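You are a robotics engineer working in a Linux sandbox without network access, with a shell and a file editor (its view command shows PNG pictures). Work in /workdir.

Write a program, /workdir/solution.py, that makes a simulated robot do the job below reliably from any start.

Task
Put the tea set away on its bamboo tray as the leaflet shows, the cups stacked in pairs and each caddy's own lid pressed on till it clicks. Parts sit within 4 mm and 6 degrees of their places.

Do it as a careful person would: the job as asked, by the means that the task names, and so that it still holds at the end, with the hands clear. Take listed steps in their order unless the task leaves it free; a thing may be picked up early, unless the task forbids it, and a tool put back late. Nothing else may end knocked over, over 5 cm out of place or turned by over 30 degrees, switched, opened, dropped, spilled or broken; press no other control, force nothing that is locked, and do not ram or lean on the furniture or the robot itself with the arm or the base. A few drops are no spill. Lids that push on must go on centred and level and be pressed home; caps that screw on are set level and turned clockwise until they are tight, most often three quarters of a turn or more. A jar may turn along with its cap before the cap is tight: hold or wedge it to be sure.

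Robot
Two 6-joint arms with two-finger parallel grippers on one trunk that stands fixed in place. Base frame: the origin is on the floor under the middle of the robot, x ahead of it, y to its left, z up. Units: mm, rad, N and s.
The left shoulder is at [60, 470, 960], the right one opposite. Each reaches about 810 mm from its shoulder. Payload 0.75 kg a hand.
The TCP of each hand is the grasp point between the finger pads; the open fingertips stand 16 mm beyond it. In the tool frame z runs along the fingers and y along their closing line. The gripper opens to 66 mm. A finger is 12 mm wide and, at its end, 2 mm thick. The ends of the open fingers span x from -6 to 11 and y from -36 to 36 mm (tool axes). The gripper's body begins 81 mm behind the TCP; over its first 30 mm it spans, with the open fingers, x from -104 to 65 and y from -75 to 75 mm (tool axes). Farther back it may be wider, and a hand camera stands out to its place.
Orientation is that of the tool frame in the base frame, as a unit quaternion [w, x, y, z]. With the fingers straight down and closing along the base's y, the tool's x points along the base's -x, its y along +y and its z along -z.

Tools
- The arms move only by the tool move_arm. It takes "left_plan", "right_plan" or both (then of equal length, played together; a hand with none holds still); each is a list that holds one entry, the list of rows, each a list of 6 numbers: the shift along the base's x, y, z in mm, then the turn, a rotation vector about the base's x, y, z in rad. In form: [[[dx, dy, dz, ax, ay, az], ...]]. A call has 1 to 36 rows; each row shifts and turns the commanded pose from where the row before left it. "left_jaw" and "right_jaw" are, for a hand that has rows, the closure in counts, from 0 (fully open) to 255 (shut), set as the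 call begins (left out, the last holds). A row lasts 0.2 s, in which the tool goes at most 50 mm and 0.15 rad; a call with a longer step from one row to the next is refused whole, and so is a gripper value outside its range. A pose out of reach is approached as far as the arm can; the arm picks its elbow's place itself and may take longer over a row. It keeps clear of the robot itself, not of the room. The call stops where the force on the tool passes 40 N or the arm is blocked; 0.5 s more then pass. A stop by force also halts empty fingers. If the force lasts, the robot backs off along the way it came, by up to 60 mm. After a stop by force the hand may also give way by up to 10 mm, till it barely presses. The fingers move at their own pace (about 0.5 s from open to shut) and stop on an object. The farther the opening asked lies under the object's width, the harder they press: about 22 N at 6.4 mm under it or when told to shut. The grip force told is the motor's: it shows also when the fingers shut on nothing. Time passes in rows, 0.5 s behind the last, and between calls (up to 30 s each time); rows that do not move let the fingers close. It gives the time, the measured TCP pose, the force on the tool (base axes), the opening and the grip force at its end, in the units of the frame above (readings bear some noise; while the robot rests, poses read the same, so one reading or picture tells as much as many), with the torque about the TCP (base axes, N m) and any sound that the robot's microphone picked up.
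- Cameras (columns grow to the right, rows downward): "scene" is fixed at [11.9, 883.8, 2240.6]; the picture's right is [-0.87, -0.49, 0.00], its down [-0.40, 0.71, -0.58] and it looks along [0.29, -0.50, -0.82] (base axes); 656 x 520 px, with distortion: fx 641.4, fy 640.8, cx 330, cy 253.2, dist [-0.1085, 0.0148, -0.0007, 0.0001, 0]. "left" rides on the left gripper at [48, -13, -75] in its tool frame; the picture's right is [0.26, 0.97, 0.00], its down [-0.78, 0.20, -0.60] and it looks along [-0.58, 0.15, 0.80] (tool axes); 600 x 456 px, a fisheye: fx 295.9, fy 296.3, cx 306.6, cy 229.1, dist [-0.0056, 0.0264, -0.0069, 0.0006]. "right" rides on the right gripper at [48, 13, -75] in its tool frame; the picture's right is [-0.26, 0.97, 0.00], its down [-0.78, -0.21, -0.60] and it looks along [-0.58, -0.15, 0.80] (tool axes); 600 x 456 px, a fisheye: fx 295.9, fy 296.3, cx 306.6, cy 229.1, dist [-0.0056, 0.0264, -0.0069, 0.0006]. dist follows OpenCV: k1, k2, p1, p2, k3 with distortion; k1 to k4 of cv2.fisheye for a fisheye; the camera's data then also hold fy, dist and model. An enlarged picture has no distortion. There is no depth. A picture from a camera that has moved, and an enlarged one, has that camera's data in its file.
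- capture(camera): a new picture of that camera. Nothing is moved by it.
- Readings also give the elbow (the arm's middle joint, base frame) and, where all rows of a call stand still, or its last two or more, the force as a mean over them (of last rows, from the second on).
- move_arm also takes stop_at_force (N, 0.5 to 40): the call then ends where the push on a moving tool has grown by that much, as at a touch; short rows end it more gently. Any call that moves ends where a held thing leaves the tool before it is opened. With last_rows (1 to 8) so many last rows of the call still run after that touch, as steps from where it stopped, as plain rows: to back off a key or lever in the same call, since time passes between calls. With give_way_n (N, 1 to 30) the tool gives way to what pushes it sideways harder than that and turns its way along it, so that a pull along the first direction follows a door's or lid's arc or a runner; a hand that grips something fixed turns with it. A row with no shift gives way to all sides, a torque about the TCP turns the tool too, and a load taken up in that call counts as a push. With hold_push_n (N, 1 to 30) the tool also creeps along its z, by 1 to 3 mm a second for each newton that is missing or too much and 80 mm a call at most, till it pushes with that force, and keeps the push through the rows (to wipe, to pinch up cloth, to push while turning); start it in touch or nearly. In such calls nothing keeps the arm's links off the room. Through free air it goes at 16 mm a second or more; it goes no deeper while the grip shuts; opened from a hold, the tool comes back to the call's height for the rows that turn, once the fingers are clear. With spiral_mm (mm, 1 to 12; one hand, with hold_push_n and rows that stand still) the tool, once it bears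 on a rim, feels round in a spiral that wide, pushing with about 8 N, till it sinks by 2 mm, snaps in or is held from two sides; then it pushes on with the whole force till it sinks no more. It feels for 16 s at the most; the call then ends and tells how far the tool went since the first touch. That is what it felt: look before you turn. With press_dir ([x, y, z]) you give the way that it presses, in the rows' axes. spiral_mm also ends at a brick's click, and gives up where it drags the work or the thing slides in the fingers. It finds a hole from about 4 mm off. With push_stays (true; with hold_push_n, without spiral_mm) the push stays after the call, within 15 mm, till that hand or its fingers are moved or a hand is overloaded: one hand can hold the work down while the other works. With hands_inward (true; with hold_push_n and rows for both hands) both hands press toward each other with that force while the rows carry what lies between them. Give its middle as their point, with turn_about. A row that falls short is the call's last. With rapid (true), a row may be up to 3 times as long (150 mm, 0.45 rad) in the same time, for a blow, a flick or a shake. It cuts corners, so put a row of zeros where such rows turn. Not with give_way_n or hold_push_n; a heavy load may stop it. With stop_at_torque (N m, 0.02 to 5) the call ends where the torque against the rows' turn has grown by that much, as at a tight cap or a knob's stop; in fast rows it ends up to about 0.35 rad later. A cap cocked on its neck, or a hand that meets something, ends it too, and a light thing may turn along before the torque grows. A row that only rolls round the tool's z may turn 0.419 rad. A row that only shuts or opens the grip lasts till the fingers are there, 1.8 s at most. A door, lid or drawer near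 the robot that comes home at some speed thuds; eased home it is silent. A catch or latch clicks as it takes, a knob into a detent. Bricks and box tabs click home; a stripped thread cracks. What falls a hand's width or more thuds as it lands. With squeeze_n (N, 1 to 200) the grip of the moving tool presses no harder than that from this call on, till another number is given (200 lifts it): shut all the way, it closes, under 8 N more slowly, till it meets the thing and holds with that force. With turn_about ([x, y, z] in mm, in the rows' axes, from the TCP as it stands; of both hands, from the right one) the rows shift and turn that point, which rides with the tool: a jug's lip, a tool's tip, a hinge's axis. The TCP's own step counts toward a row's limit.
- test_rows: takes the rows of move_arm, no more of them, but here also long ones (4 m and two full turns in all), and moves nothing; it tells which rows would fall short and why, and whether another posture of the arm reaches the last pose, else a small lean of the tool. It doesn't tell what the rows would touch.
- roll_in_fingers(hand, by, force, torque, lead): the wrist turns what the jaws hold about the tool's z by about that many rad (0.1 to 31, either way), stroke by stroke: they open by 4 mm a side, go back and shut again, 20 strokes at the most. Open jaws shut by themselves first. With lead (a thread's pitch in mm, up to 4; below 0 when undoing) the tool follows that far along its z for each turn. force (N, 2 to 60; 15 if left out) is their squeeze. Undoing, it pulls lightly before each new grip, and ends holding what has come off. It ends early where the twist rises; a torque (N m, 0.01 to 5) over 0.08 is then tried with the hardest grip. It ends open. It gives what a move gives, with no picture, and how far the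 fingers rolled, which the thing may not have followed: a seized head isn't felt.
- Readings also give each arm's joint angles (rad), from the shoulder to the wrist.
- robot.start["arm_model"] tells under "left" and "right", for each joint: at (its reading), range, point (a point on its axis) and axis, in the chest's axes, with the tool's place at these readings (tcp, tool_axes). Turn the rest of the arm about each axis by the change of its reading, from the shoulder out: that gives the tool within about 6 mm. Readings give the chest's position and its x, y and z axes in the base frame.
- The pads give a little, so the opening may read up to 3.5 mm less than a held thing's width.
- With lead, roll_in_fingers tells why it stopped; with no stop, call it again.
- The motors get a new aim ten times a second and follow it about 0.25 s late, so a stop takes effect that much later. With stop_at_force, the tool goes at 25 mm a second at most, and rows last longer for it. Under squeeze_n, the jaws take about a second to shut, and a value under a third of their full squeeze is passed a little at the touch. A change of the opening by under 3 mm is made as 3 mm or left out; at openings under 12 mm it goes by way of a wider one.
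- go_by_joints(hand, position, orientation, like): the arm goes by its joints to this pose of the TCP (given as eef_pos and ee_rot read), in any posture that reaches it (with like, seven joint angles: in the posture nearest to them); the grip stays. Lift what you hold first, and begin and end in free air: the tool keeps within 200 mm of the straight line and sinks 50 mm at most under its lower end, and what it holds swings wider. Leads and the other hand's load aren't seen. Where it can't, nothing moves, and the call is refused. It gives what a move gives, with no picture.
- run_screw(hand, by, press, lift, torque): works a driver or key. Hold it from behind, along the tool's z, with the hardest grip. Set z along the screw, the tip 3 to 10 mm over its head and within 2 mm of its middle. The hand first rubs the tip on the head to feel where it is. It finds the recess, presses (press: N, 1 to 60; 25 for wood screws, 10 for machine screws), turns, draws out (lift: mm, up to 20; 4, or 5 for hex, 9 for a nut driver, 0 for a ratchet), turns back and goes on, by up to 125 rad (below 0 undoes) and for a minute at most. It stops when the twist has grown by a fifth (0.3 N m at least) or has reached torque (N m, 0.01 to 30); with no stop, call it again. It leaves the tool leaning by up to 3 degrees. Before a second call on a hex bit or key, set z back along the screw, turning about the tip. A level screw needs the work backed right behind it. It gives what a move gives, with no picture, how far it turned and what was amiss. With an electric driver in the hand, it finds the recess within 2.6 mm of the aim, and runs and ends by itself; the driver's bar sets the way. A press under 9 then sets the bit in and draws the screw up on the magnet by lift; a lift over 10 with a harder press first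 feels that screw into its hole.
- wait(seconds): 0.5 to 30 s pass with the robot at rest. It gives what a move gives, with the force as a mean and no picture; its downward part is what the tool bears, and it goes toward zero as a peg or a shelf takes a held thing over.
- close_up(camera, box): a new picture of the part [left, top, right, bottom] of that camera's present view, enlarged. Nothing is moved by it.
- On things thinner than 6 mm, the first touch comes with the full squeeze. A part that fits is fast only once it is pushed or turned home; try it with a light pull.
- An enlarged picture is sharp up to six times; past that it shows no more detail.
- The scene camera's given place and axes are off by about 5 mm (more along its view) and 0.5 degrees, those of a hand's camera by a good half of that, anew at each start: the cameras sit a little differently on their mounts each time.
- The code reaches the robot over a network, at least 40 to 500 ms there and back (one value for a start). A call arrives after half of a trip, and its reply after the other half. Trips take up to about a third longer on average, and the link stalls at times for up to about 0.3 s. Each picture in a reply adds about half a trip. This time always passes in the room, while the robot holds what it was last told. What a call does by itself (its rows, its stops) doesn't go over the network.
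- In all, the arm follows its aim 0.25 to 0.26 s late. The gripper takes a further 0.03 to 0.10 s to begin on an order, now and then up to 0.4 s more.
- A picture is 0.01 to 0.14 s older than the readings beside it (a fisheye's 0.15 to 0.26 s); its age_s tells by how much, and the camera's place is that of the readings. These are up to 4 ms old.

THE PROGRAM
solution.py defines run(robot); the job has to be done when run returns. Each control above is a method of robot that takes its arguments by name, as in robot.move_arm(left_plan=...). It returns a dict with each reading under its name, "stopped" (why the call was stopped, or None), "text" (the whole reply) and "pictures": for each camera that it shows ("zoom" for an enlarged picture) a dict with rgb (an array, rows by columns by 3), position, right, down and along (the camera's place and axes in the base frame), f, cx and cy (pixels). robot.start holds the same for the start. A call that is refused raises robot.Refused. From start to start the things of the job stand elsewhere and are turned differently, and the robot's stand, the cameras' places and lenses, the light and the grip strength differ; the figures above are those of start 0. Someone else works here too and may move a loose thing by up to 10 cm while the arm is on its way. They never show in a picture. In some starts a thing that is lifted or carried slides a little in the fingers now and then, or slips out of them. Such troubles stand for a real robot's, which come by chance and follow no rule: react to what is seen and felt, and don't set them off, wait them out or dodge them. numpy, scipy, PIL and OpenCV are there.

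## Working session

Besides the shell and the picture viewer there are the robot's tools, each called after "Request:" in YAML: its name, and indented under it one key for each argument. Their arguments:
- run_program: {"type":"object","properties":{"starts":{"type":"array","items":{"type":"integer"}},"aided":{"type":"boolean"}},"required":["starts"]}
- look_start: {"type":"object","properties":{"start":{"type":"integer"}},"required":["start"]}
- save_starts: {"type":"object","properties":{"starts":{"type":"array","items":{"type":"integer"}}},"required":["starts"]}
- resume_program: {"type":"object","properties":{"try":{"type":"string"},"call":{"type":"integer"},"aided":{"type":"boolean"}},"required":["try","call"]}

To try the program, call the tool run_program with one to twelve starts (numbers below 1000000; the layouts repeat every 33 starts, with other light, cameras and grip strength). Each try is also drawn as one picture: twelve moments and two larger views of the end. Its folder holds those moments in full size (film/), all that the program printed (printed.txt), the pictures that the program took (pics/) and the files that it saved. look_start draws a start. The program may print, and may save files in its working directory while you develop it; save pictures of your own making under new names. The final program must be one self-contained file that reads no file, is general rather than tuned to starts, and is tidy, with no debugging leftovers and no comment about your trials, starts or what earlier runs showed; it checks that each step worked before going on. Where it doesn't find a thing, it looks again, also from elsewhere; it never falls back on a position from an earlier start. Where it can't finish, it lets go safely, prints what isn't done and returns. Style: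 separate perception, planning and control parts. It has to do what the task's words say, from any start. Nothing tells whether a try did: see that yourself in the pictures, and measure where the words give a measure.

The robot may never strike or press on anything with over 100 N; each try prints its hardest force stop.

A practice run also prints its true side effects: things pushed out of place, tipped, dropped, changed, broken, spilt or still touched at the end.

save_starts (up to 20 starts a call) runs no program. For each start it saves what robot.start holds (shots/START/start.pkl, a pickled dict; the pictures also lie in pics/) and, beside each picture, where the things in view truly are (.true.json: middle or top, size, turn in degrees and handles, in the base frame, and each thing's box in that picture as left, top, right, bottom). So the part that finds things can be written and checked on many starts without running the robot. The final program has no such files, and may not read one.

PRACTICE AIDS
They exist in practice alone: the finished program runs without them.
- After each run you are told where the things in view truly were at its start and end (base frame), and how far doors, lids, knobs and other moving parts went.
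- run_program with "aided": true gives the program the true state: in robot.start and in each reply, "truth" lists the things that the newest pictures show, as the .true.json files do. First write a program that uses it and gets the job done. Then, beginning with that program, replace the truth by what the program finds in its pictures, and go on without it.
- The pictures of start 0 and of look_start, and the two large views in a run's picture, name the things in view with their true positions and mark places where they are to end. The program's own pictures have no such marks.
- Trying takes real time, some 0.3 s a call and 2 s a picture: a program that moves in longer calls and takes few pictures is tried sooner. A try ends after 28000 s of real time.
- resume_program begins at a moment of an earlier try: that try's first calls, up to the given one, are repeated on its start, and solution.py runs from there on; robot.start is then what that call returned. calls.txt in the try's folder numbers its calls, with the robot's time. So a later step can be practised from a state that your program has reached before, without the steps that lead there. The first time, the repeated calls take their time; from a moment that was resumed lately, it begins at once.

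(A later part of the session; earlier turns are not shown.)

View /workdir/view/sheet_scene_0.png

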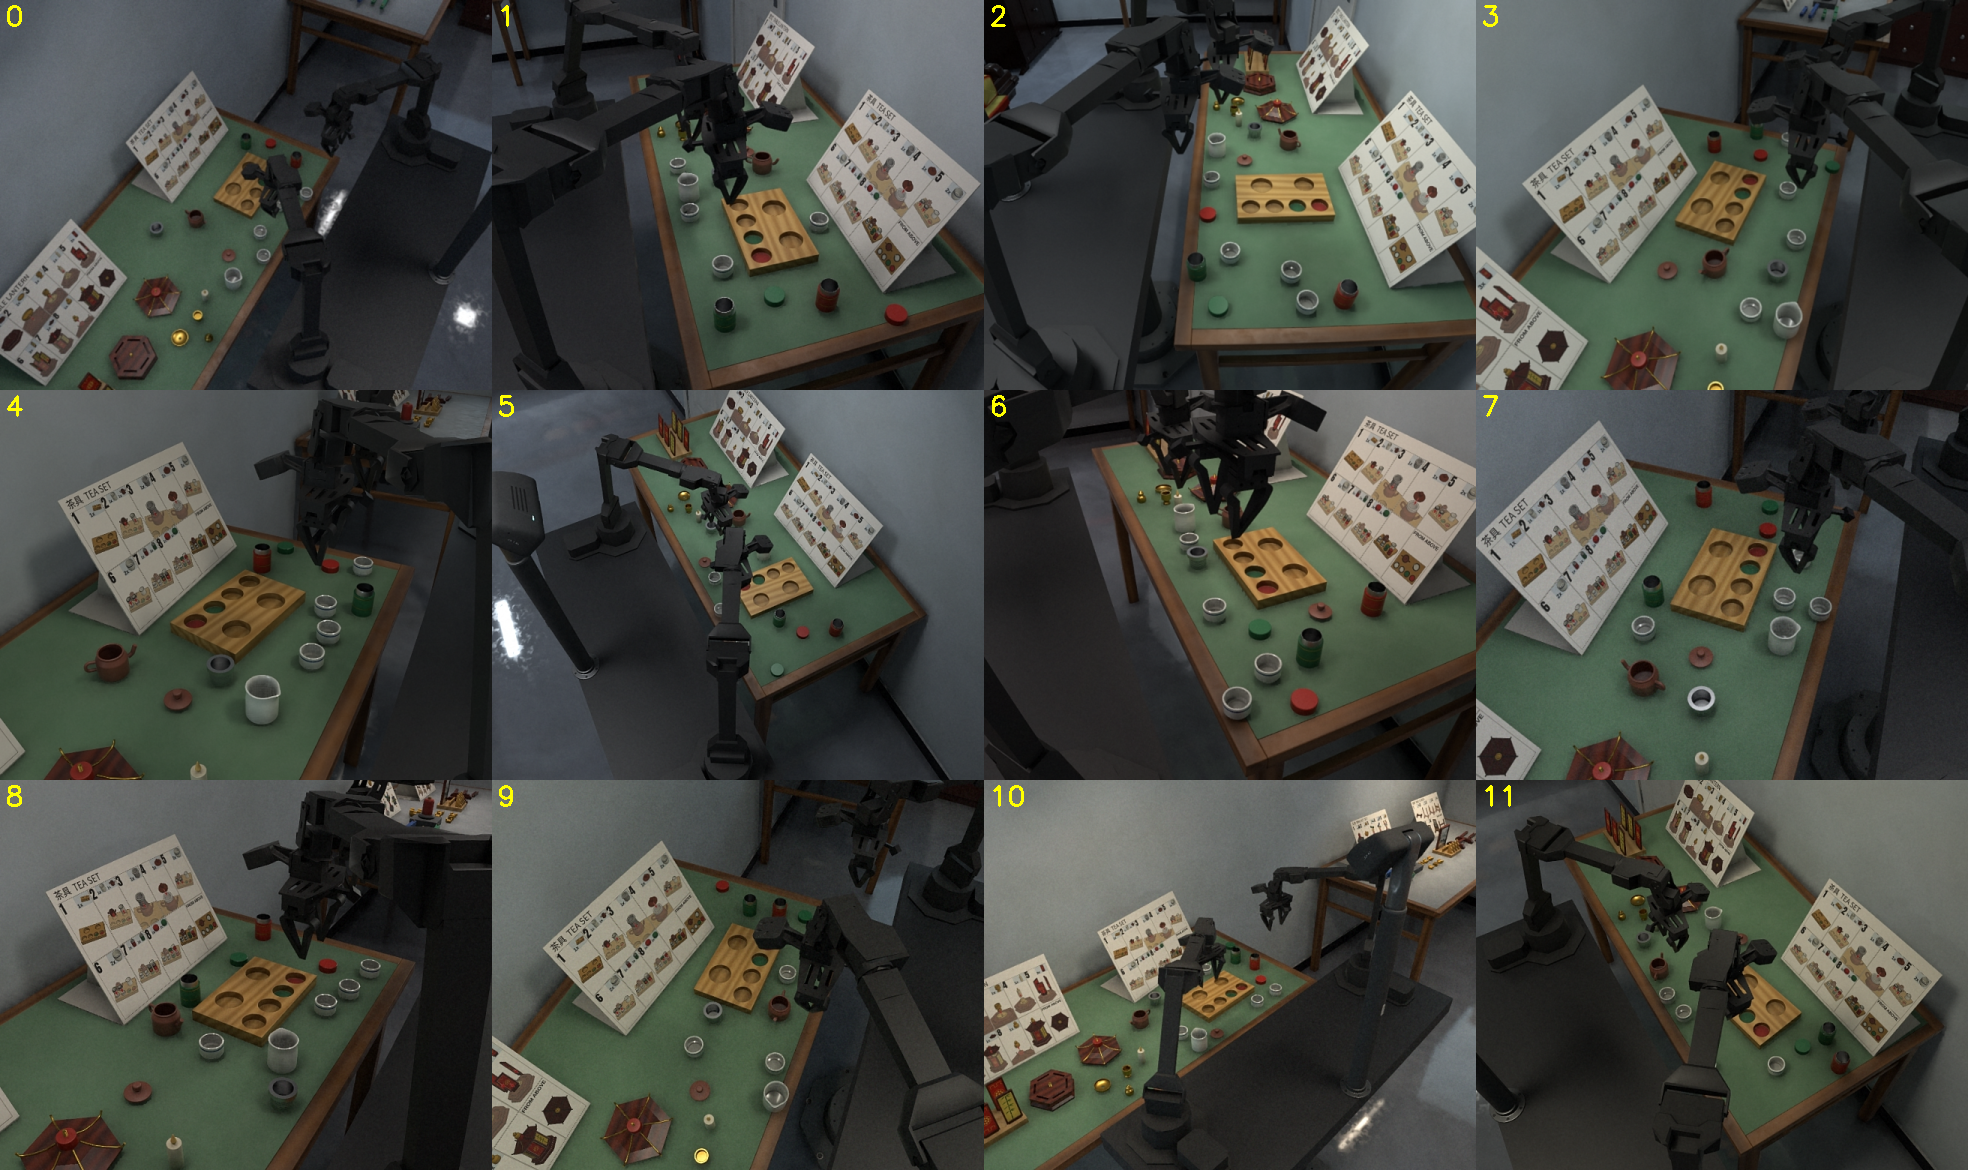

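View /workdir/view/sheet_scene_1.png

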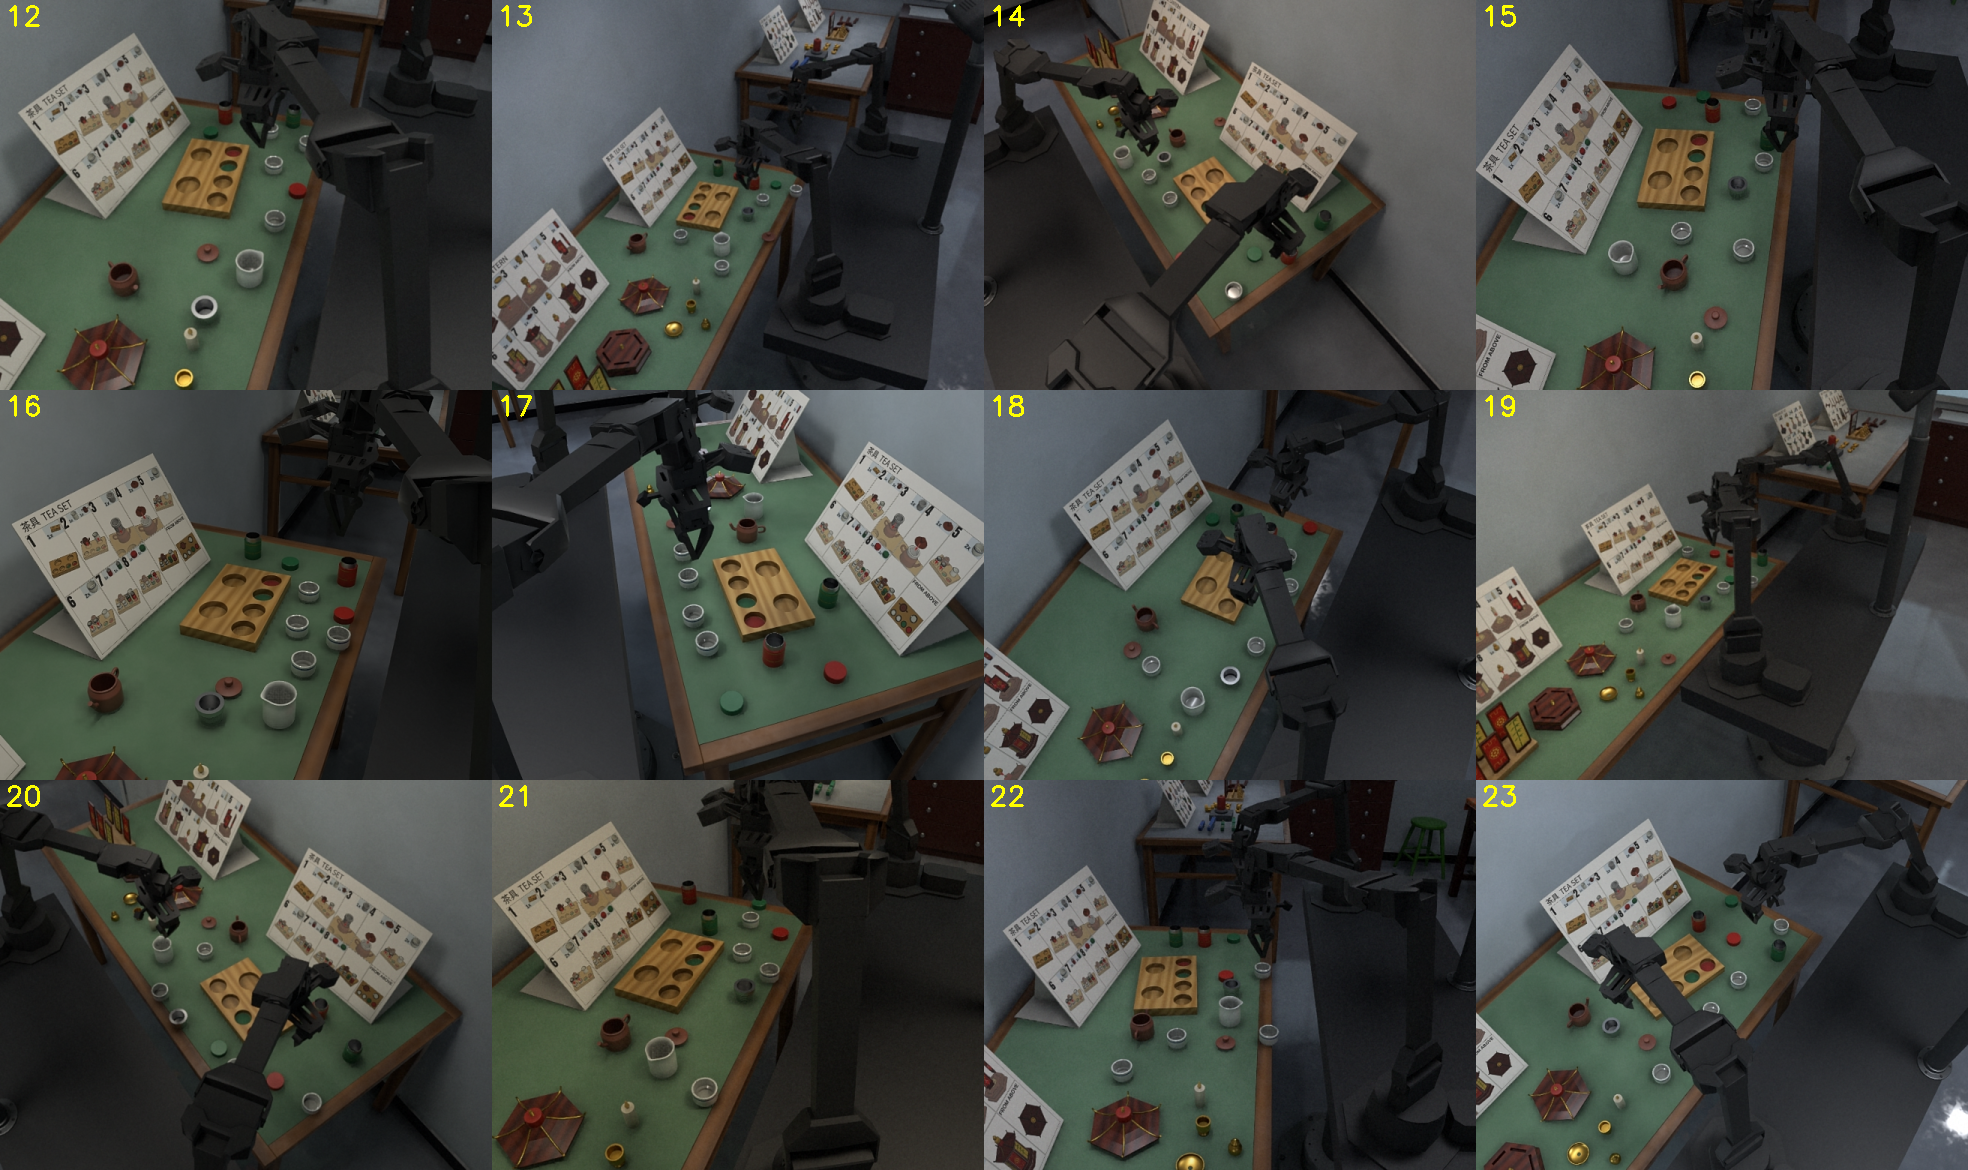

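```bash
cd /workdir; cat > dev/tr.py <<'E'
import json,collections,numpy as np
def truth(s):
    out={}
    for c in ['scene','left','right']:
        for t in json.load(open(f'/workdir/shots/{s}/pics/000_{c}.true.json'))['things']:
            out[(t['name'],tuple(t['centre']))]=t
    return list(out.values())
if __name__=='__main__':
    by=collections.defaultdict(list)
    for s in range(33):
        T=truth(s)
        for t in T: by[t['name']].append(t)
        tr=[t for t in T if 'tray' in t['name']][0]
        pot=[t for t in T if t['name']=='small clay pot'][0]
        print(s,len(T),tr['centre'],tr['yaw'],tr['foot_top_z'],'pot',pot['centre'],pot['yaw'])
    for n,v in by.items():
        c=np.array([t['centre'] for t in v])
        print(n,len(v),c.min(0),c.max(0),set(tuple(t['size']) for t in v),set(t['tilt'] for t in v), set(k for t in v for k in t))
E
python3 dev/tr.py
```

```text
0 15 [537.0, -55.0, 753.0] -91.0 [740.0, 766.0] pot [628.0, 179.0, 765.0] 174.0
1 15 [493.0, -55.0, 753.0] -90.0 [740.0, 766.0] pot [564.0, 199.0, 765.0] -28.0
2 14 [500.0, 45.0, 753.0] 1.0 [740.0, 766.0] pot [547.0, 292.0, 765.0] 130.0
3 14 [536.0, 11.0, 753.0] -93.0 [740.0, 766.0] pot [478.0, 221.0, 765.0] 68.0
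4 15 [531.0, 19.0, 753.0] 81.0 [740.0, 766.0] pot [657.0, 278.0, 765.0] -122.0
5 16 [491.0, 43.0, 753.0] 179.0 [740.0, 766.0] pot [529.0, 389.0, 765.0] -18.0
6 14 [538.0, 23.0, 753.0] -90.0 [740.0, 766.0] pot [548.0, 240.0, 765.0] -50.0
7 15 [543.0, 45.0, 753.0] -90.0 [740.0, 766.0] pot [598.0, 352.0, 765.0] -11.0
8 15 [493.0, -5.0, 753.0] -90.0 [740.0, 766.0] pot [602.0, 172.0, 765.0] 173.0
9 16 [543.0, -55.0, 753.0] -90.0 [740.0, 766.0] pot [397.0, 37.0, 765.0] 95.0
10 16 [459.0, -96.0, 753.0] -88.0 [740.0, 766.0] pot [541.0, 204.0, 765.0] 98.0
11 15 [493.0, -2.0, 753.0] -80.0 [740.0, 766.0] pot [315.0, 242.0, 765.0] 50.0
12 15 [520.0, -65.0, 753.0] -84.0 [740.0, 766.0] pot [568.0, 287.0, 765.0] 155.0
13 15 [578.0, 63.0, 753.0] 96.0 [740.0, 766.0] pot [711.0, 356.0, 765.0] 76.0
14 15 [493.0, -55.0, 753.0] -90.0 [740.0, 766.0] pot [515.0, 221.0, 765.0] -83.0
15 14 [533.0, -74.0, 753.0] -85.0 [740.0, 766.0] pot [466.0, 231.0, 765.0] 67.0
16 14 [513.0, -67.0, 753.0] -88.0 [740.0, 766.0] pot [620.0, 273.0, 765.0] 98.0
17 16 [493.0, -5.0, 753.0] -90.0 [740.0, 766.0] pot [532.0, 215.0, 765.0] 158.0
18 15 [482.0, -33.0, 753.0] -89.0 [740.0, 766.0] pot [612.0, 192.0, 765.0] -14.0
19 13 [521.0, 82.0, 753.0] -84.0 [740.0, 766.0] pot [575.0, 296.0, 765.0] -56.0
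20 16 [465.0, -37.0, 753.0] -91.0 [740.0, 766.0] pot [585.0, 184.0, 765.0] 60.0
21 14 [517.0, 22.0, 753.0] -91.0 [740.0, 766.0] pot [515.0, 265.0, 765.0] 86.0
22 16 [581.0, -49.0, 753.0] -82.0 [740.0, 766.0] pot [607.0, 156.0, 765.0] -95.0
23 16 [522.0, 135.0, 753.0] -103.0 [740.0, 766.0] pot [646.0, 398.0, 765.0] -83.0
24 16 [541.0, -14.0, 753.0] -116.0 [740.0, 766.0] pot [486.0, 282.0, 765.0] -170.0
25 14 [512.0, -119.0, 753.0] -88.0 [740.0, 766.0] pot [586.0, 94.0, 765.0] 76.0
26 13 [541.0, -6.0, 753.0] -87.0 [740.0, 766.0] pot [784.0, 302.0, 765.0] -169.0
27 14 [516.0, 6.0, 753.0] -84.0 [740.0, 766.0] pot [601.0, 197.0, 765.0] 180.0
28 14 [493.0, 195.0, 753.0] -90.0 [740.0, 766.0] pot [429.0, 470.0, 765.0] -55.0
29 16 [491.0, -35.0, 753.0] -90.0 [740.0, 766.0] pot [491.0, 208.0, 765.0] -155.0
30 13 [505.0, -72.0, 753.0] -2.0 [740.0, 766.0] pot [606.0, 220.0, 765.0] 169.0
31 15 [523.0, -93.0, 753.0] -105.0 [740.0, 766.0] pot [571.0, 158.0, 765.0] 152.0
32 14 [562.0, 11.0, 753.0] 179.0 [740.0, 766.0] pot [632.0, 360.0, 765.0] -175.0
bamboo tea tray 33 [ 459. -119.  753.] [581. 195. 753.] {(254.0, 164.0, 26.0)} {0} {'centre', 'size', 'tilt', 'box', 'yaw', 'name', 'foot_top_z'}
small clay pot 33 [315.  37. 765.] [784. 470. 765.] {(101.0, 58.0, 50.0)} {0} {'centre', 'size', 'tilt', 'box', 'yaw', 'name', 'foot_top_z'}
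steel infuser 33 [278. -27. 759.] [723. 395. 759.] {(48.0, 48.0, 39.0)} {0} {'centre', 'size', 'tilt', 'box', 'yaw', 'name', 'foot_top_z'}
clay pot lid 33 [ 291. -164.  753.] [698. 462. 753.] {(48.0, 48.0, 26.0)} {0} {'centre', 'size', 'tilt', 'box', 'yaw', 'name', 'foot_top_z'}
small pitcher 33 [283.  87. 771.] [583. 446. 771.] {(54.0, 54.0, 62.0)} {0} {'centre', 'size', 'tilt', 'box', 'yaw', 'name', 'foot_top_z'}
tasting cup 132 [ 279. -360.  756.] [651. 411. 756.] {(46.0, 46.0, 32.0)} {0} {'centre', 'size', 'tilt', 'box', 'yaw', 'name', 'foot_top_z'}
green caddy 33 [ 278. -366.  771.] [736. 157. 771.] {(44.0, 44.0, 62.0)} {0} {'centre', 'size', 'tilt', 'box', 'yaw', 'name', 'foot_top_z'}
red caddy 33 [ 315. -357.  771.] [691. -35. 771.] {(44.0, 44.0, 62.0)} {0} {'centre', 'size', 'tilt', 'box', 'yaw', 'name', 'foot_top_z'}
green caddy lid 33 [ 272. -393.  748.] [678.  32. 748.] {(45.0, 45.0, 16.0)} {0} {'centre', 'size', 'tilt', 'box', 'yaw', 'name', 'foot_top_z'}
red caddy lid 33 [ 291. -368.  748.] [727. -12. 748.] {(45.0, 45.0, 16.0)} {0} {'centre', 'size', 'tilt', 'box', 'yaw', 'name', 'foot_top_z'}
battery candle 29 [388. 315. 775.] [438. 615. 775.] {(22.0, 22.0, 70.0)} {0} {'centre', 'size', 'tilt', 'box', 'yaw', 'name', 'foot_top_z'}
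candle cup 17 [373. 385. 757.] [423. 585. 757.] {(30.0, 30.0, 34.0)} {0} {'centre', 'size', 'tilt', 'box', 'yaw', 'name', 'foot_top_z'}
gourd finial 6 [308. 425. 759.] [358. 575. 759.] {(27.0, 27.0, 38.0)} {0} {'centre', 'size', 'tilt', 'box', 'yaw', 'name', 'foot_top_z'}
leaflet 4 [734. -90. 873.] [788.  11. 873.] {(420.0, 193.0, 265.0)} {0} {'centre', 'size', 'tilt', 'box', 'yaw', 'name', 'foot_top_z'}
lantern roof 3 [528. 490. 772.] [528. 590. 772.] {(152.0, 132.0, 64.0)} {0} {'centre', 'size', 'tilt', 'box', 'yaw', 'name', 'foot_top_z'}
```

```bash
cd /workdir; cat > solution.py <<'E'
import numpy as np, cv2
def run(robot):
    print([m for m in dir(robot) if not m.startswith('__')])
    for name,cam,box in [('a','scene',[60,60,330,330]),('b','scene',[70,110,190,230]),('c','scene',[160,70,290,200]),('d','scene',[110,200,230,320]),('e','scene',[200,150,320,270]),('f','scene',[220,220,420,370]),('g','scene',[100,320,280,440]),('h','scene',[260,330,400,450]),('i','scene',[320,190,520,350])]:
        r=robot.close_up(camera=cam,box=box)
        p=r['pictures']['zoom']
        print({k:(v if k!='rgb' else v.shape) for k,v in p.items()}, r['text'], r.keys())
E
```

```text
(no output)
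```

Request:
run_program:
  starts: [4]
  aided: true

```text
start 4: the program ran to its end; ended at 5 s after 9 calls; force stops 0; side effects: none; picture: runs/004_start4/film.png
truly, at the start (base frame, mm): bamboo tea tray middle [531.0, 19.0, 753.0], turned 81.0 degrees; small clay pot middle [657.0, 278.0, 765.0], turned -122.0 degrees; steel infuser middle [475.0, 203.0, 759.0], turned -14.0 degrees; clay pot lid middle [512.0, 284.0, 753.0], turned 117.0 degrees; small pitcher middle [376.0, 243.0, 771.0], turned -7.0 degrees; tasting cup middle [346.0, 93.0, 756.0], turned -178.0 degrees; tasting cup middle [343.0, 11.0, 756.0], turned 2.0 degrees; tasting cup middle [377.0, -71.0, 756.0], turned 101.0 degrees; tasting cup middle [351.0, -271.0, 756.0], turned 16.0 degrees; green caddy middle [308.0, -113.0, 771.0], turned 0.0 degrees; red caddy middle [576.0, -177.0, 771.0], turned 92.0 degrees; green caddy lid middle [562.0, -291.0, 748.0], turned -165.0 degrees; red caddy lid middle [427.0, -254.0, 748.0], turned 137.0 degrees; battery candle middle [388.0, 415.0, 775.0], turned -90.0 degrees; candle cup middle [373.0, 485.0, 757.0], turned -90.0 degrees
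truly, at the end (base frame, mm): bamboo tea tray middle [531.0, 19.0, 753.0], turned 81.0 degrees; small clay pot middle [657.0, 278.0, 765.0], turned -122.0 degrees; steel infuser middle [475.0, 203.0, 759.0], turned -14.0 degrees; clay pot lid middle [512.0, 284.0, 753.0], turned 117.0 degrees; small pitcher middle [376.0, 243.0, 771.0], turned -7.0 degrees; tasting cup middle [346.0, 93.0, 756.0], turned -178.0 degrees; tasting cup middle [343.0, 11.0, 756.0], turned 2.0 degrees; tasting cup middle [377.0, -71.0, 756.0], turned 101.0 degrees; tasting cup middle [351.0, -271.0, 756.0], turned 16.0 degrees; green caddy middle [308.0, -113.0, 771.0], turned 0.0 degrees; red caddy middle [576.0, -177.0, 771.0], turned 92.0 degrees; green caddy lid middle [562.0, -291.0, 748.0], turned -165.0 degrees; red caddy lid middle [427.0, -254.0, 748.0], turned 137.0 degrees; battery candle middle [388.0, 415.0, 775.0], turned -90.0 degrees; candle cup middle [373.0, 485.0, 757.0], turned -90.0 degrees
t', '3.92 times; it has an f, cx and cy of its own', 'truth', 'pictures'])
{'position': array([ 152.3,  735.9, 1341.6]), 'right': array([-0.8899, -0.4562,  0.    ]), 'down': array([-0.2424,  0.4729, -0.8471]), 'along': array([ 0.3864, -0.7538, -0.5314]), 'f': 2741.5, 'cx': 1019.1, 'cy': 230.5, 'age_s': 0.101, 'rgb': (521, 656, 3)} 4.27 times; it has an f, cx and cy of its own dict_keys(['stopped', 'text', '4.27 times; it has an f, cx and cy of its own', 'truth', 'pictures'])
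{'position': array([ 152.3,  735.9, 1341.6]), 'right': array([-0.8899, -0.4562,  0.    ]), 'down': array([-0.2424,  0.4729, -0.8471]), 'along': array([ 0.3864, -0.7538, -0.5314]), 'f': 2763.2, 'cx': 631.5, 'cy': 448.0, 'age_s': 0.09, 'rgb': (521, 656, 3)} 4.31 times; it has an f, cx and cy of its own dict_keys(['stopped', 'text', '4.31 times; it has an f, cx and cy of its own', 'truth', 'pictures'])
{'position': array([ 152.3,  735.9, 1341.6]), 'right': array([-0.8899, -0.4562,  0.    ]), 'down': array([-0.2424,  0.4729, -0.8471]), 'along': array([ 0.3864, -0.7538, -0.5314]), 'f': 2089.2, 'cx': 360.9, 'cy': 122.8, 'age_s': 0.092, 'rgb': (521, 656, 3)} 3.26 times; it has an f, cx and cy of its own dict_keys(['stopped', 'text', '3.26 times; it has an f, cx and cy of its own', 'truth', 'pictures'])
{'position': array([ 152.3,  735.9, 1341.6]), 'right': array([-0.8899, -0.4562,  0.    ]), 'down': array([-0.2424,  0.4729, -0.8471]), 'along': array([ 0.3864, -0.7538, -0.5314]), 'f': 2267.9, 'cx': 833.2, 'cy': -197.1, 'age_s': 0.081, 'rgb': (521, 656, 3)} 3.54 times; it has an f, cx and cy of its own dict_keys(['stopped', 'text', '3.54 times; it has an f, cx and cy of its own', 'truth', 'pictures'])
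{'position': array([ 152.3,  735.9, 1341.6]), 'right': array([-0.8899, -0.4562,  0.    ]), 'down': array([-0.2424,  0.4729, -0.8471]), 'along': array([ 0.3864, -0.7538, -0.5314]), 'f': 2727.8, 'cx': 327.9, 'cy': -327.5, 'age_s': 0.083, 'rgb': (521, 656, 3)} 4.25 times; it has an f, cx and cy of its own dict_keys(['stopped', 'text', '4.25 times; it has an f, cx and cy of its own', 'truth', 'pictures'])
{'position': array([ 152.3,  735.9, 1341.6]), 'right': array([-0.8899, -0.4562,  0.    ]), 'down': array([-0.2424,  0.4729, -0.8471]), 'along': array([ 0.3864, -0.7538, -0.5314]), 'f': 2061.6, 'cx': 35.0, 'cy': 205.3, 'age_s': 0.095, 'rgb': (521, 656, 3)} 3.21 times; it has an f, cx and cy of its own dict_keys(['stopped', 'text', '3.21 times; it has an f, cx and cy of its own', 'truth', 'pictures'])
```

```bash
cd /workdir; ls -R runs/004_start4; head -c 1500 runs/004_start4/printed.txt; cat runs/004_start4/calls.txt
```

```text
runs/004_start4:
calls.txt
film
film.png
pics
printed.txt
solution.py

runs/004_start4/film:
00_0s.png
01_0s.png
02_0s.png
03_0s.png
04_0s.png
05_0s.png
06_5s.png
07_5s.png
08_5s.png
09_5s.png
10_5s.png
11_5s.png

runs/004_start4/pics:
000_left.json
000_left.png
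000_right.json
000_right.png
000_scene.json
000_scene.png
001_zoom.json
001_zoom.png
002_zoom.json
002_zoom.png
003_zoom.json
003_zoom.png
004_zoom.json
004_zoom.png
005_zoom.json
005_zoom.png
006_zoom.json
006_zoom.png
007_zoom.json
007_zoom.png
008_zoom.json
008_zoom.png
009_zoom.json
009_zoom.png
['Refused', '_answer', '_n', 'start']
{'position': array([ 152.3,  735.9, 1341.6]), 'right': array([-0.8899, -0.4562,  0.    ]), 'down': array([-0.2424,  0.4729, -0.8471]), 'along': array([ 0.3864, -0.7538, -0.5314]), 'f': 1202.9, 'cx': 588.8, 'cy': 373.3, 'age_s': 0.099, 'rgb': (521, 656, 3)} 1.88 times; it has an f, cx and cy of its own dict_keys(['stopped', 'text', '1.88 times; it has an f, cx and cy of its own', 'truth', 'pictures'])
{'position': array([ 152.3,  735.9, 1341.6]), 'right': array([-0.8899, -0.4562,  0.    ]), 'down': array([-0.2424,  0.4729, -0.8471]), 'along': array([ 0.3864, -0.7538, -0.5314]), 'f': 2710.4, 'cx': 1187.8, 'cy': 619.6, 'age_s': 0.087, 'rgb': (521, 656, 3)} 4.23 times; it has an f, cx and cy of its own dict_keys(['stopped', 'text', '4.23 times; it has an f, cx and cy of its own', 'truth', 'pictures'])
{'position': array([ 152.3,  735.9, 1341.6]), 'right': array([-0.8899, -0.4562,  0.    ]), 'down': array([-0.2424,  0.4729, -0.8471]), 'along': array([ 0.3864, -0.7538, -0.5314]), 'f': 2511.5, 'cx': 744.6, 'cy': 729.5, 'age_s': 0.099, 'rgb': (521, 656, 3)} 3.92 times; it has an f, cx and cy of its own dict_keys(['stopped', 'text', '3.92 times; it has an f, cx and cy of its own', 'truth', 'pictures'])
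{'position': array([ 152.3,  735.9, 1341.6]), 'right': array([-0.8899, -0.4562,  0.    ]), 'down': array([-0.2424,  0.4729, -0.8471]), 'along': array([ 0.3864, -0.7538, -0.5314]), 'f': 2741.5, 'cx': 1019.1, 'cy': 230.5, 'age_s': 0.101, 'rgb': (521, 1 0.2 s close_up
2 0.7 s close_up
3 1.2 s close_up
4 1.7 s close_up
5 2.3 s close_up
6 2.8 s close_up
7 3.3 s close_up
8 3.8 s close_up
9 4.3 s close_up
```

View /workdir/runs/004_start4/film.png

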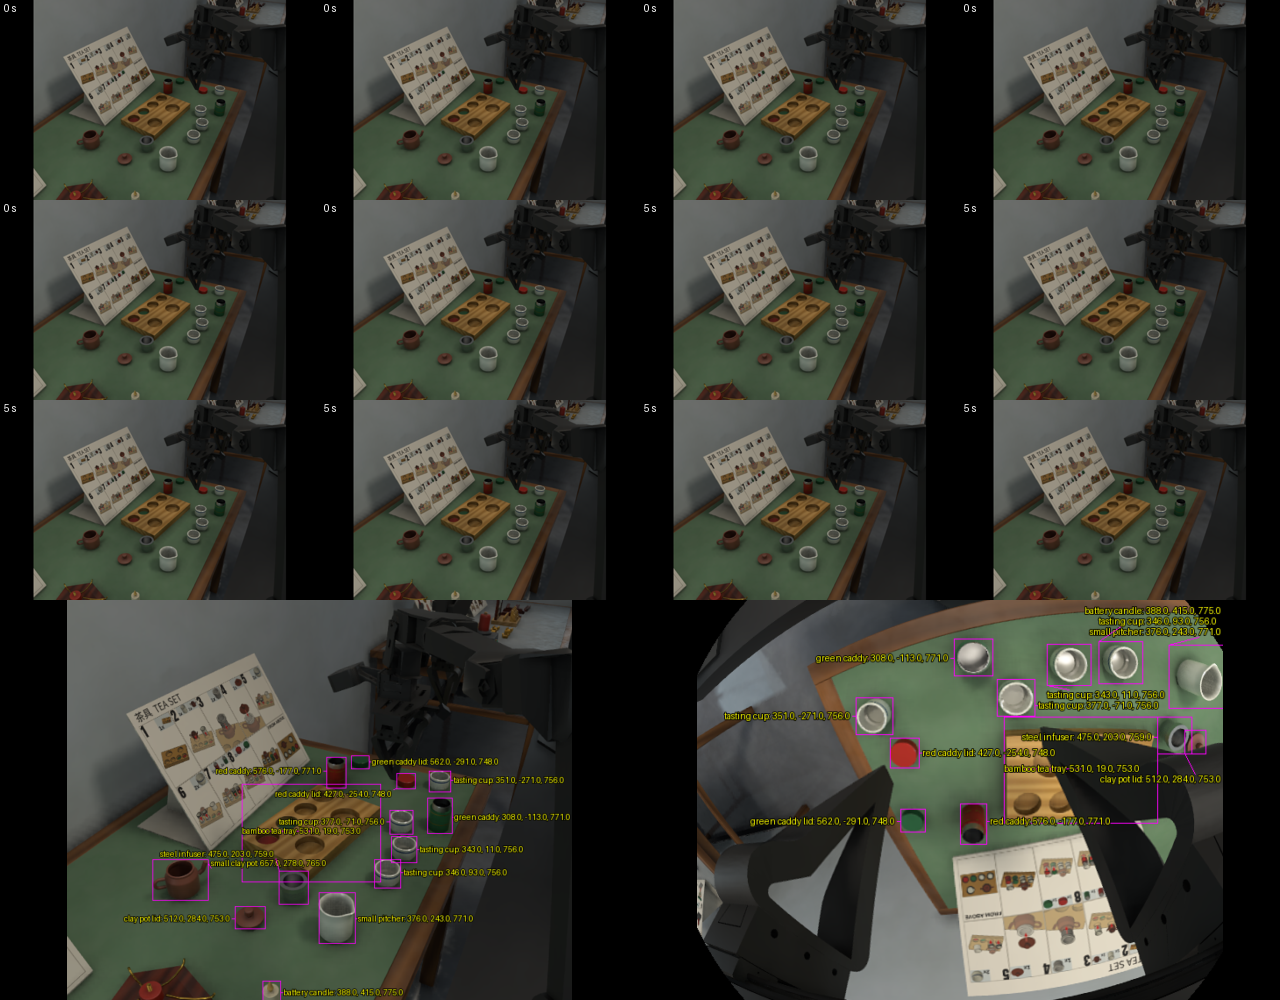

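```bash
cd /workdir; python3 -c "
import cv2,numpy as np
d='runs/004_start4/pics/'
I=[cv2.imread(d+'%03d_zoom.png'%i) for i in range(1,10)]
g=lambda a:np.clip((a/255.)**0.8*300,0,255).astype('uint8')
cv2.imwrite('view/a.png',g(np.vstack([np.hstack(I[1:3]),np.hstack(I[3:5])])))
cv2.imwrite('view/b.png',g(np.vstack([np.hstack(I[5:7]),np.hstack(I[7:9])])))
"
```

```text
(no output)
```

View /workdir/view/a.png

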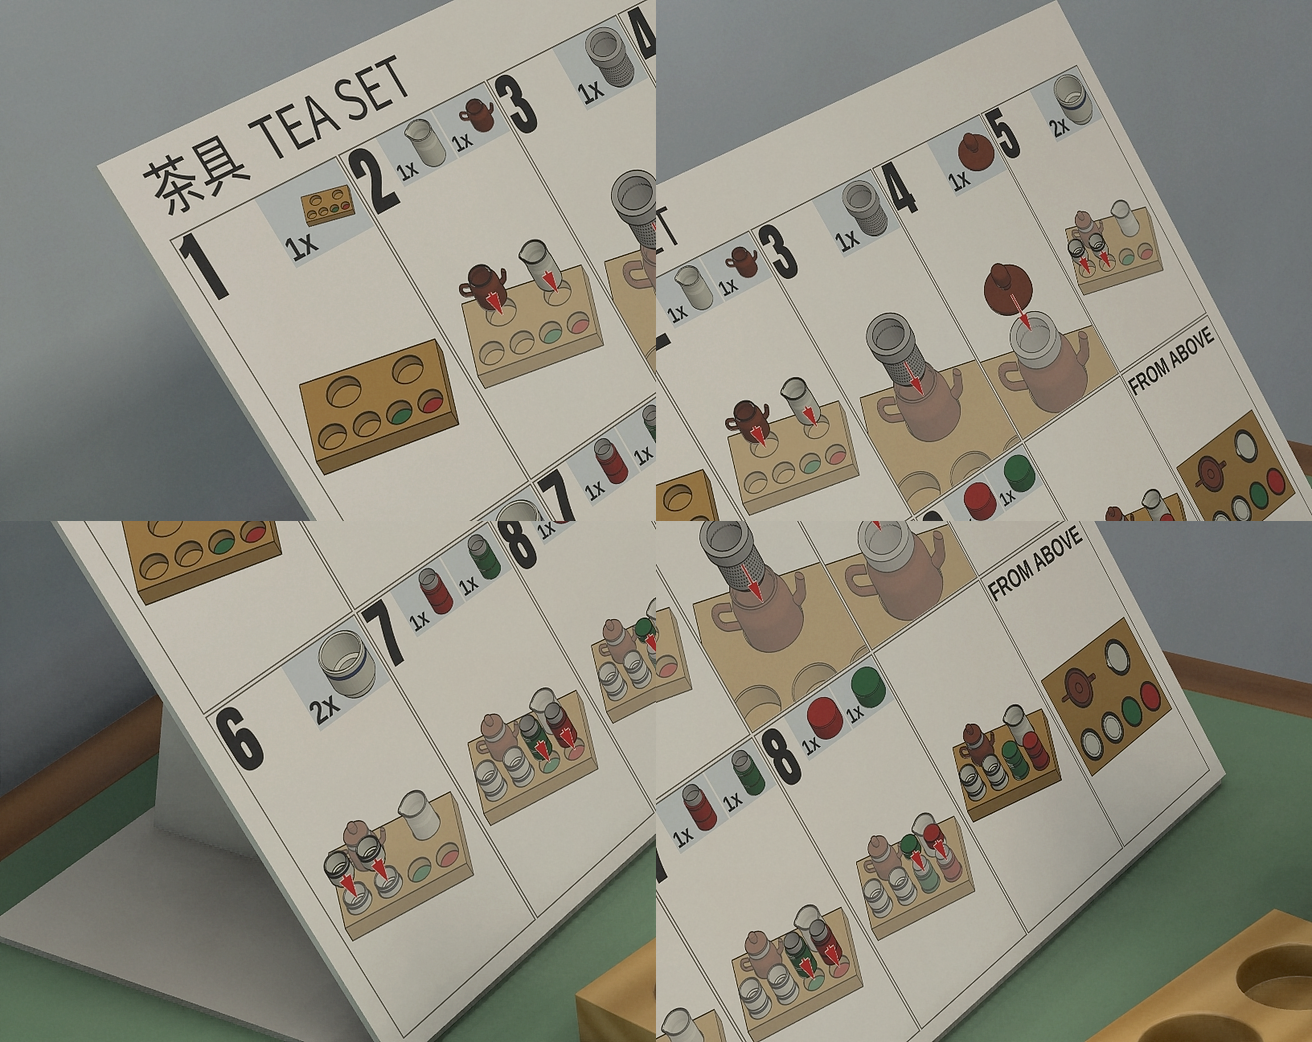

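View /workdir/view/b.png

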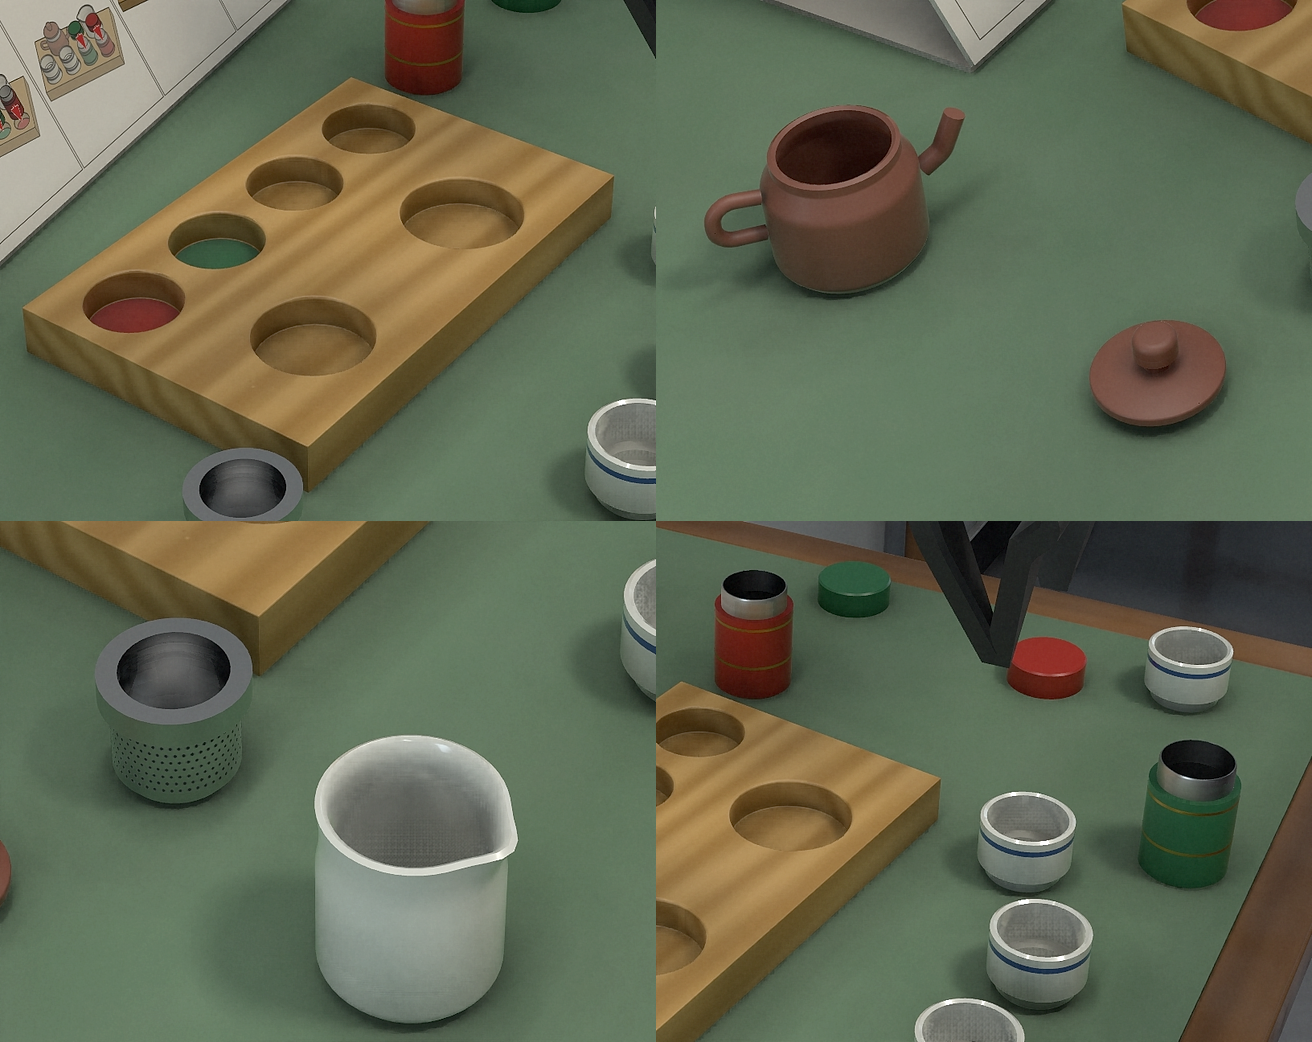

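```bash
cd /workdir
cat > solution.py <<'E'
import numpy as np, cv2, pickle
from scipy.spatial.transform import Rotation as Rot
LOG=[]
def pose(r,h):
    q=r[h+'_ee_rot']; return np.array(r[h+'_eef_pos'],float), Rot.from_quat([q[1],q[2],q[3],q[0]]).as_matrix()
def frame(az,tilt,roll=0):
    R0=np.diag([-1.,1,-1])
    return Rot.from_euler('z',az,degrees=True).as_matrix()@Rot.from_euler('y',-tilt,degrees=True).as_matrix()@R0@Rot.from_euler('z',roll,degrees=True).as_matrix()
def run(robot):
    cmd={h:list(pose(robot.start,h)) for h in ('left','right')}
    def log(tag,r):
        LOG.append((tag,{h:(cmd[h][0].copy(),cmd[h][1].copy()) for h in cmd},{k:v for k,v in r.items() if k!='pictures'}))
    def go(h,p,R,still=2,tag='',**kw):
        dp=np.array(p)-cmd[h][0]; dr=Rot.from_matrix(R@cmd[h][1].T).as_rotvec()
        n=int(max(1,np.ceil(np.linalg.norm(dp)/30),np.ceil(np.linalg.norm(dr)/0.12)))
        rows=[list(map(float,np.r_[dp,dr]/n))]*n+[[0]*6]*still
        r=robot.move_arm(**{h+'_plan':[rows]},**kw)
        cmd[h]=[np.array(p,float),R]
        pm,Rm=pose(r,h)
        print(tag,h,np.round(p,1),'err',np.round(pm-p,1),np.round(np.degrees(Rot.from_matrix(Rm@R.T).as_rotvec()),2),r['stopped'],r[h+'_wrist_force'],r['time'],list(r.get('pictures',{})))
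        log(tag,r); return r
    r=go('left',[400,200,950],frame(-40,0)); print(r['text'])
    r=robot.close_up(camera='scene',box=[250,0,550,240])
    go('left',[400,200,950],frame(-40,0),tag='same')
    go('left',[400,200,950],frame(-40,0),tag='same')
    for i in range(4): go('left',[400+i+1,200,950],frame(-40,0),tag='x+1')
    for i in range(6): go('left',[404-i-1,200,950],frame(-40,0),tag='x-1')
    for i in range(6): go('left',[398,200,950+i+1],frame(-40,0),tag='z+1')
    for i in range(8): go('left',[398,200,956-i-1],frame(-40,0),tag='z-1')
    go('left',[500,50,950],frame(-44,30))
    robot.capture(camera='left');robot.capture(camera='scene')
    go('left',[560,0,900],frame(-44,30))
    robot.capture(camera='left');robot.capture(camera='scene')
    go('left',[420,200,950],frame(-40,0))
    go('right',[530,-150,950],frame(10,25))
    r=robot.capture(camera='right');robot.capture(camera='scene')
    for b in ([200,100,400,252],[100,150,300,302],[250,200,450,352]): robot.close_up(camera='right',box=b)
    t=robot.test_rows(right_plan=[[[100,100,0,0,0,0],[100,100,0,0,0,0]]]); print(t)
    pickle.dump(LOG,open('log.pkl','wb'))
E
```

```text
(no output)
```

Request:
run_program:
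  starts: [4]
  aided: true

```text
start 4: the program ran to its end; ended at 56 s after 42 calls; force stops 0; side effects: none; picture: runs/005_start4/film.png
truly, at the start (base frame, mm): bamboo tea tray middle [531.0, 19.0, 753.0], turned 81.0 degrees; small clay pot middle [657.0, 278.0, 765.0], turned -122.0 degrees; steel infuser middle [475.0, 203.0, 759.0], turned -14.0 degrees; clay pot lid middle [512.0, 284.0, 753.0], turned 117.0 degrees; small pitcher middle [376.0, 243.0, 771.0], turned -7.0 degrees; tasting cup middle [346.0, 93.0, 756.0], turned -178.0 degrees; tasting cup middle [343.0, 11.0, 756.0], turned 2.0 degrees; tasting cup middle [377.0, -71.0, 756.0], turned 101.0 degrees; tasting cup middle [351.0, -271.0, 756.0], turned 16.0 degrees; green caddy middle [308.0, -113.0, 771.0], turned 0.0 degrees; red caddy middle [576.0, -177.0, 771.0], turned 92.0 degrees; green caddy lid middle [562.0, -291.0, 748.0], turned -165.0 degrees; red caddy lid middle [427.0, -254.0, 748.0], turned 137.0 degrees; battery candle middle [388.0, 415.0, 775.0], turned -90.0 degrees; candle cup middle [373.0, 485.0, 757.0], turned -90.0 degrees
truly, at the end (base frame, mm): bamboo tea tray middle [531.0, 19.0, 753.0], turned 81.0 degrees; small clay pot middle [657.0, 278.0, 765.0], turned -122.0 degrees; steel infuser middle [475.0, 203.0, 759.0], turned -14.0 degrees; clay pot lid middle [512.0, 284.0, 753.0], turned 117.0 degrees; small pitcher middle [376.0, 243.0, 771.0], turned -7.0 degrees; tasting cup middle [346.0, 93.0, 756.0], turned -178.0 degrees; tasting cup middle [343.0, 11.0, 756.0], turned 2.0 degrees; tasting cup middle [377.0, -71.0, 756.0], turned 101.0 degrees; tasting cup middle [351.0, -271.0, 756.0], turned 16.0 degrees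; green caddy middle [308.0, -113.0, 771.0], turned 0.0 degrees; red caddy middle [576.0, -177.0, 771.0], turned 92.0 degrees; green caddy lid middle [562.0, -291.0, 748.0], turned -165.0 degrees; red caddy lid middle [427.0, -254.0, 748.0], turned 137.0 degrees; battery candle middle [388.0, 415.0, 775.0], turned -90.0 degrees; leaflet middle [777.0, -36.0, 873.0], turned -90.0 degrees; lantern roof middle [528.0, 490.0, 772.0], turned -80.0 degrees
osture reaches the last pose from here)', 'right hand would fall short': 'row 1, 2 (row 1: the arm is stretched; short by 52.0 mm and 0.0 rad; no clear posture reaches the last pose from here)', 'truth': [{'name': 'bamboo tea tray', 'centre': [531.0, 19.0, 753.0], 'size': [254.0, 164.0, 26.0], 'yaw': 81.0, 'tilt': 0, 'foot_top_z': [740.0, 766.0]}, {'name': 'small clay pot', 'centre': [657.0, 278.0, 765.0], 'size': [101.0, 58.0, 50.0], 'yaw': -122.0, 'tilt': 0, 'foot_top_z': [740.0, 790.0]}, {'name': 'steel infuser', 'centre': [475.0, 203.0, 759.0], 'size': [48.0, 48.0, 39.0], 'yaw': -14.0, 'tilt': 0, 'foot_top_z': [740.0, 779.0]}, {'name': 'clay pot lid', 'centre': [512.0, 284.0, 753.0], 'size': [48.0, 48.0, 26.0], 'yaw': 117.0, 'tilt': 0, 'foot_top_z': [740.0, 766.0]}, {'name': 'small pitcher', 'centre': [376.0, 243.0, 771.0], 'size': [54.0, 54.0, 62.0], 'yaw': -7.0, 'tilt': 0, 'foot_top_z': [740.0, 802.0]}, {'name': 'tasting cup', 'centre': [346.0, 93.0, 756.0], 'size': [46.0, 46.0, 32.0], 'yaw': -178.0, 'tilt': 0, 'foot_top_z': [740.0, 772.0]}, {'name': 'tasting cup', 'centre': [343.0, 11.0, 756.0], 'size': [46.0, 46.0, 32.0], 'yaw': 2.0, 'tilt': 0, 'foot_top_z': [740.0, 772.0]}, {'name': 'tasting cup', 'centre': [377.0, -71.0, 756.0], 'size': [46.0, 46.0, 32.0], 'yaw': 101.0, 'tilt': 0, 'foot_top_z': [740.0, 772.0]}, {'name':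 'tasting cup', 'centre': [351.0, -271.0, 756.0], 'size': [46.0, 46.0, 32.0], 'yaw': 16.0, 'tilt': 0, 'foot_top_z': [740.0, 772.0]}, {'name': 'green caddy', 'centre': [308.0, -113.0, 771.0], 'size': [44.0, 44.0, 62.0], 'yaw': 0.0, 'tilt': 0, 'foot_top_z': [740.0, 802.0]}, {'name': 'red caddy', 'centre': [576.0, -177.0, 771.0], 'size': [44.0, 44.0, 62.0], 'yaw': 92.0, 'tilt': 0, 'foot_top_z': [740.0, 802.0]}, {'name': 'green caddy lid', 'centre': [562.0, -291.0, 748.0], 'size': [45.0, 45.0, 16.0], 'yaw': -165.0, 'tilt': 0, 'foot_top_z': [740.0, 756.0]}, {'name': 'red caddy lid', 'centre': [427.0, -254.0, 748.0], 'size': [45.0, 45.0, 16.0], 'yaw': 137.0, 'tilt': 0, 'foot_top_z': [740.0, 756.0]}, {'name': 'battery candle', 'centre': [388.0, 415.0, 775.0], 'size': [22.0, 22.0, 70.0], 'yaw': -90.0, 'tilt': 0, 'foot_top_z': [740.0, 810.0]}, {'name': 'leaflet', 'centre': [777.0, -36.0, 873.0], 'size': [420.0, 193.0, 265.0], 'yaw': -90.0, 'tilt': 0, 'foot_top_z': [740.0, 1005.0]}, {'name': 'lantern roof', 'centre': [528.0, 490.0, 772.0], 'size': [152.0, 132.0, 64.0], 'yaw': -80.0, 'tilt': 0, 'foot_top_z': [740.0, 804.0]}], 'pictures': {}}
```

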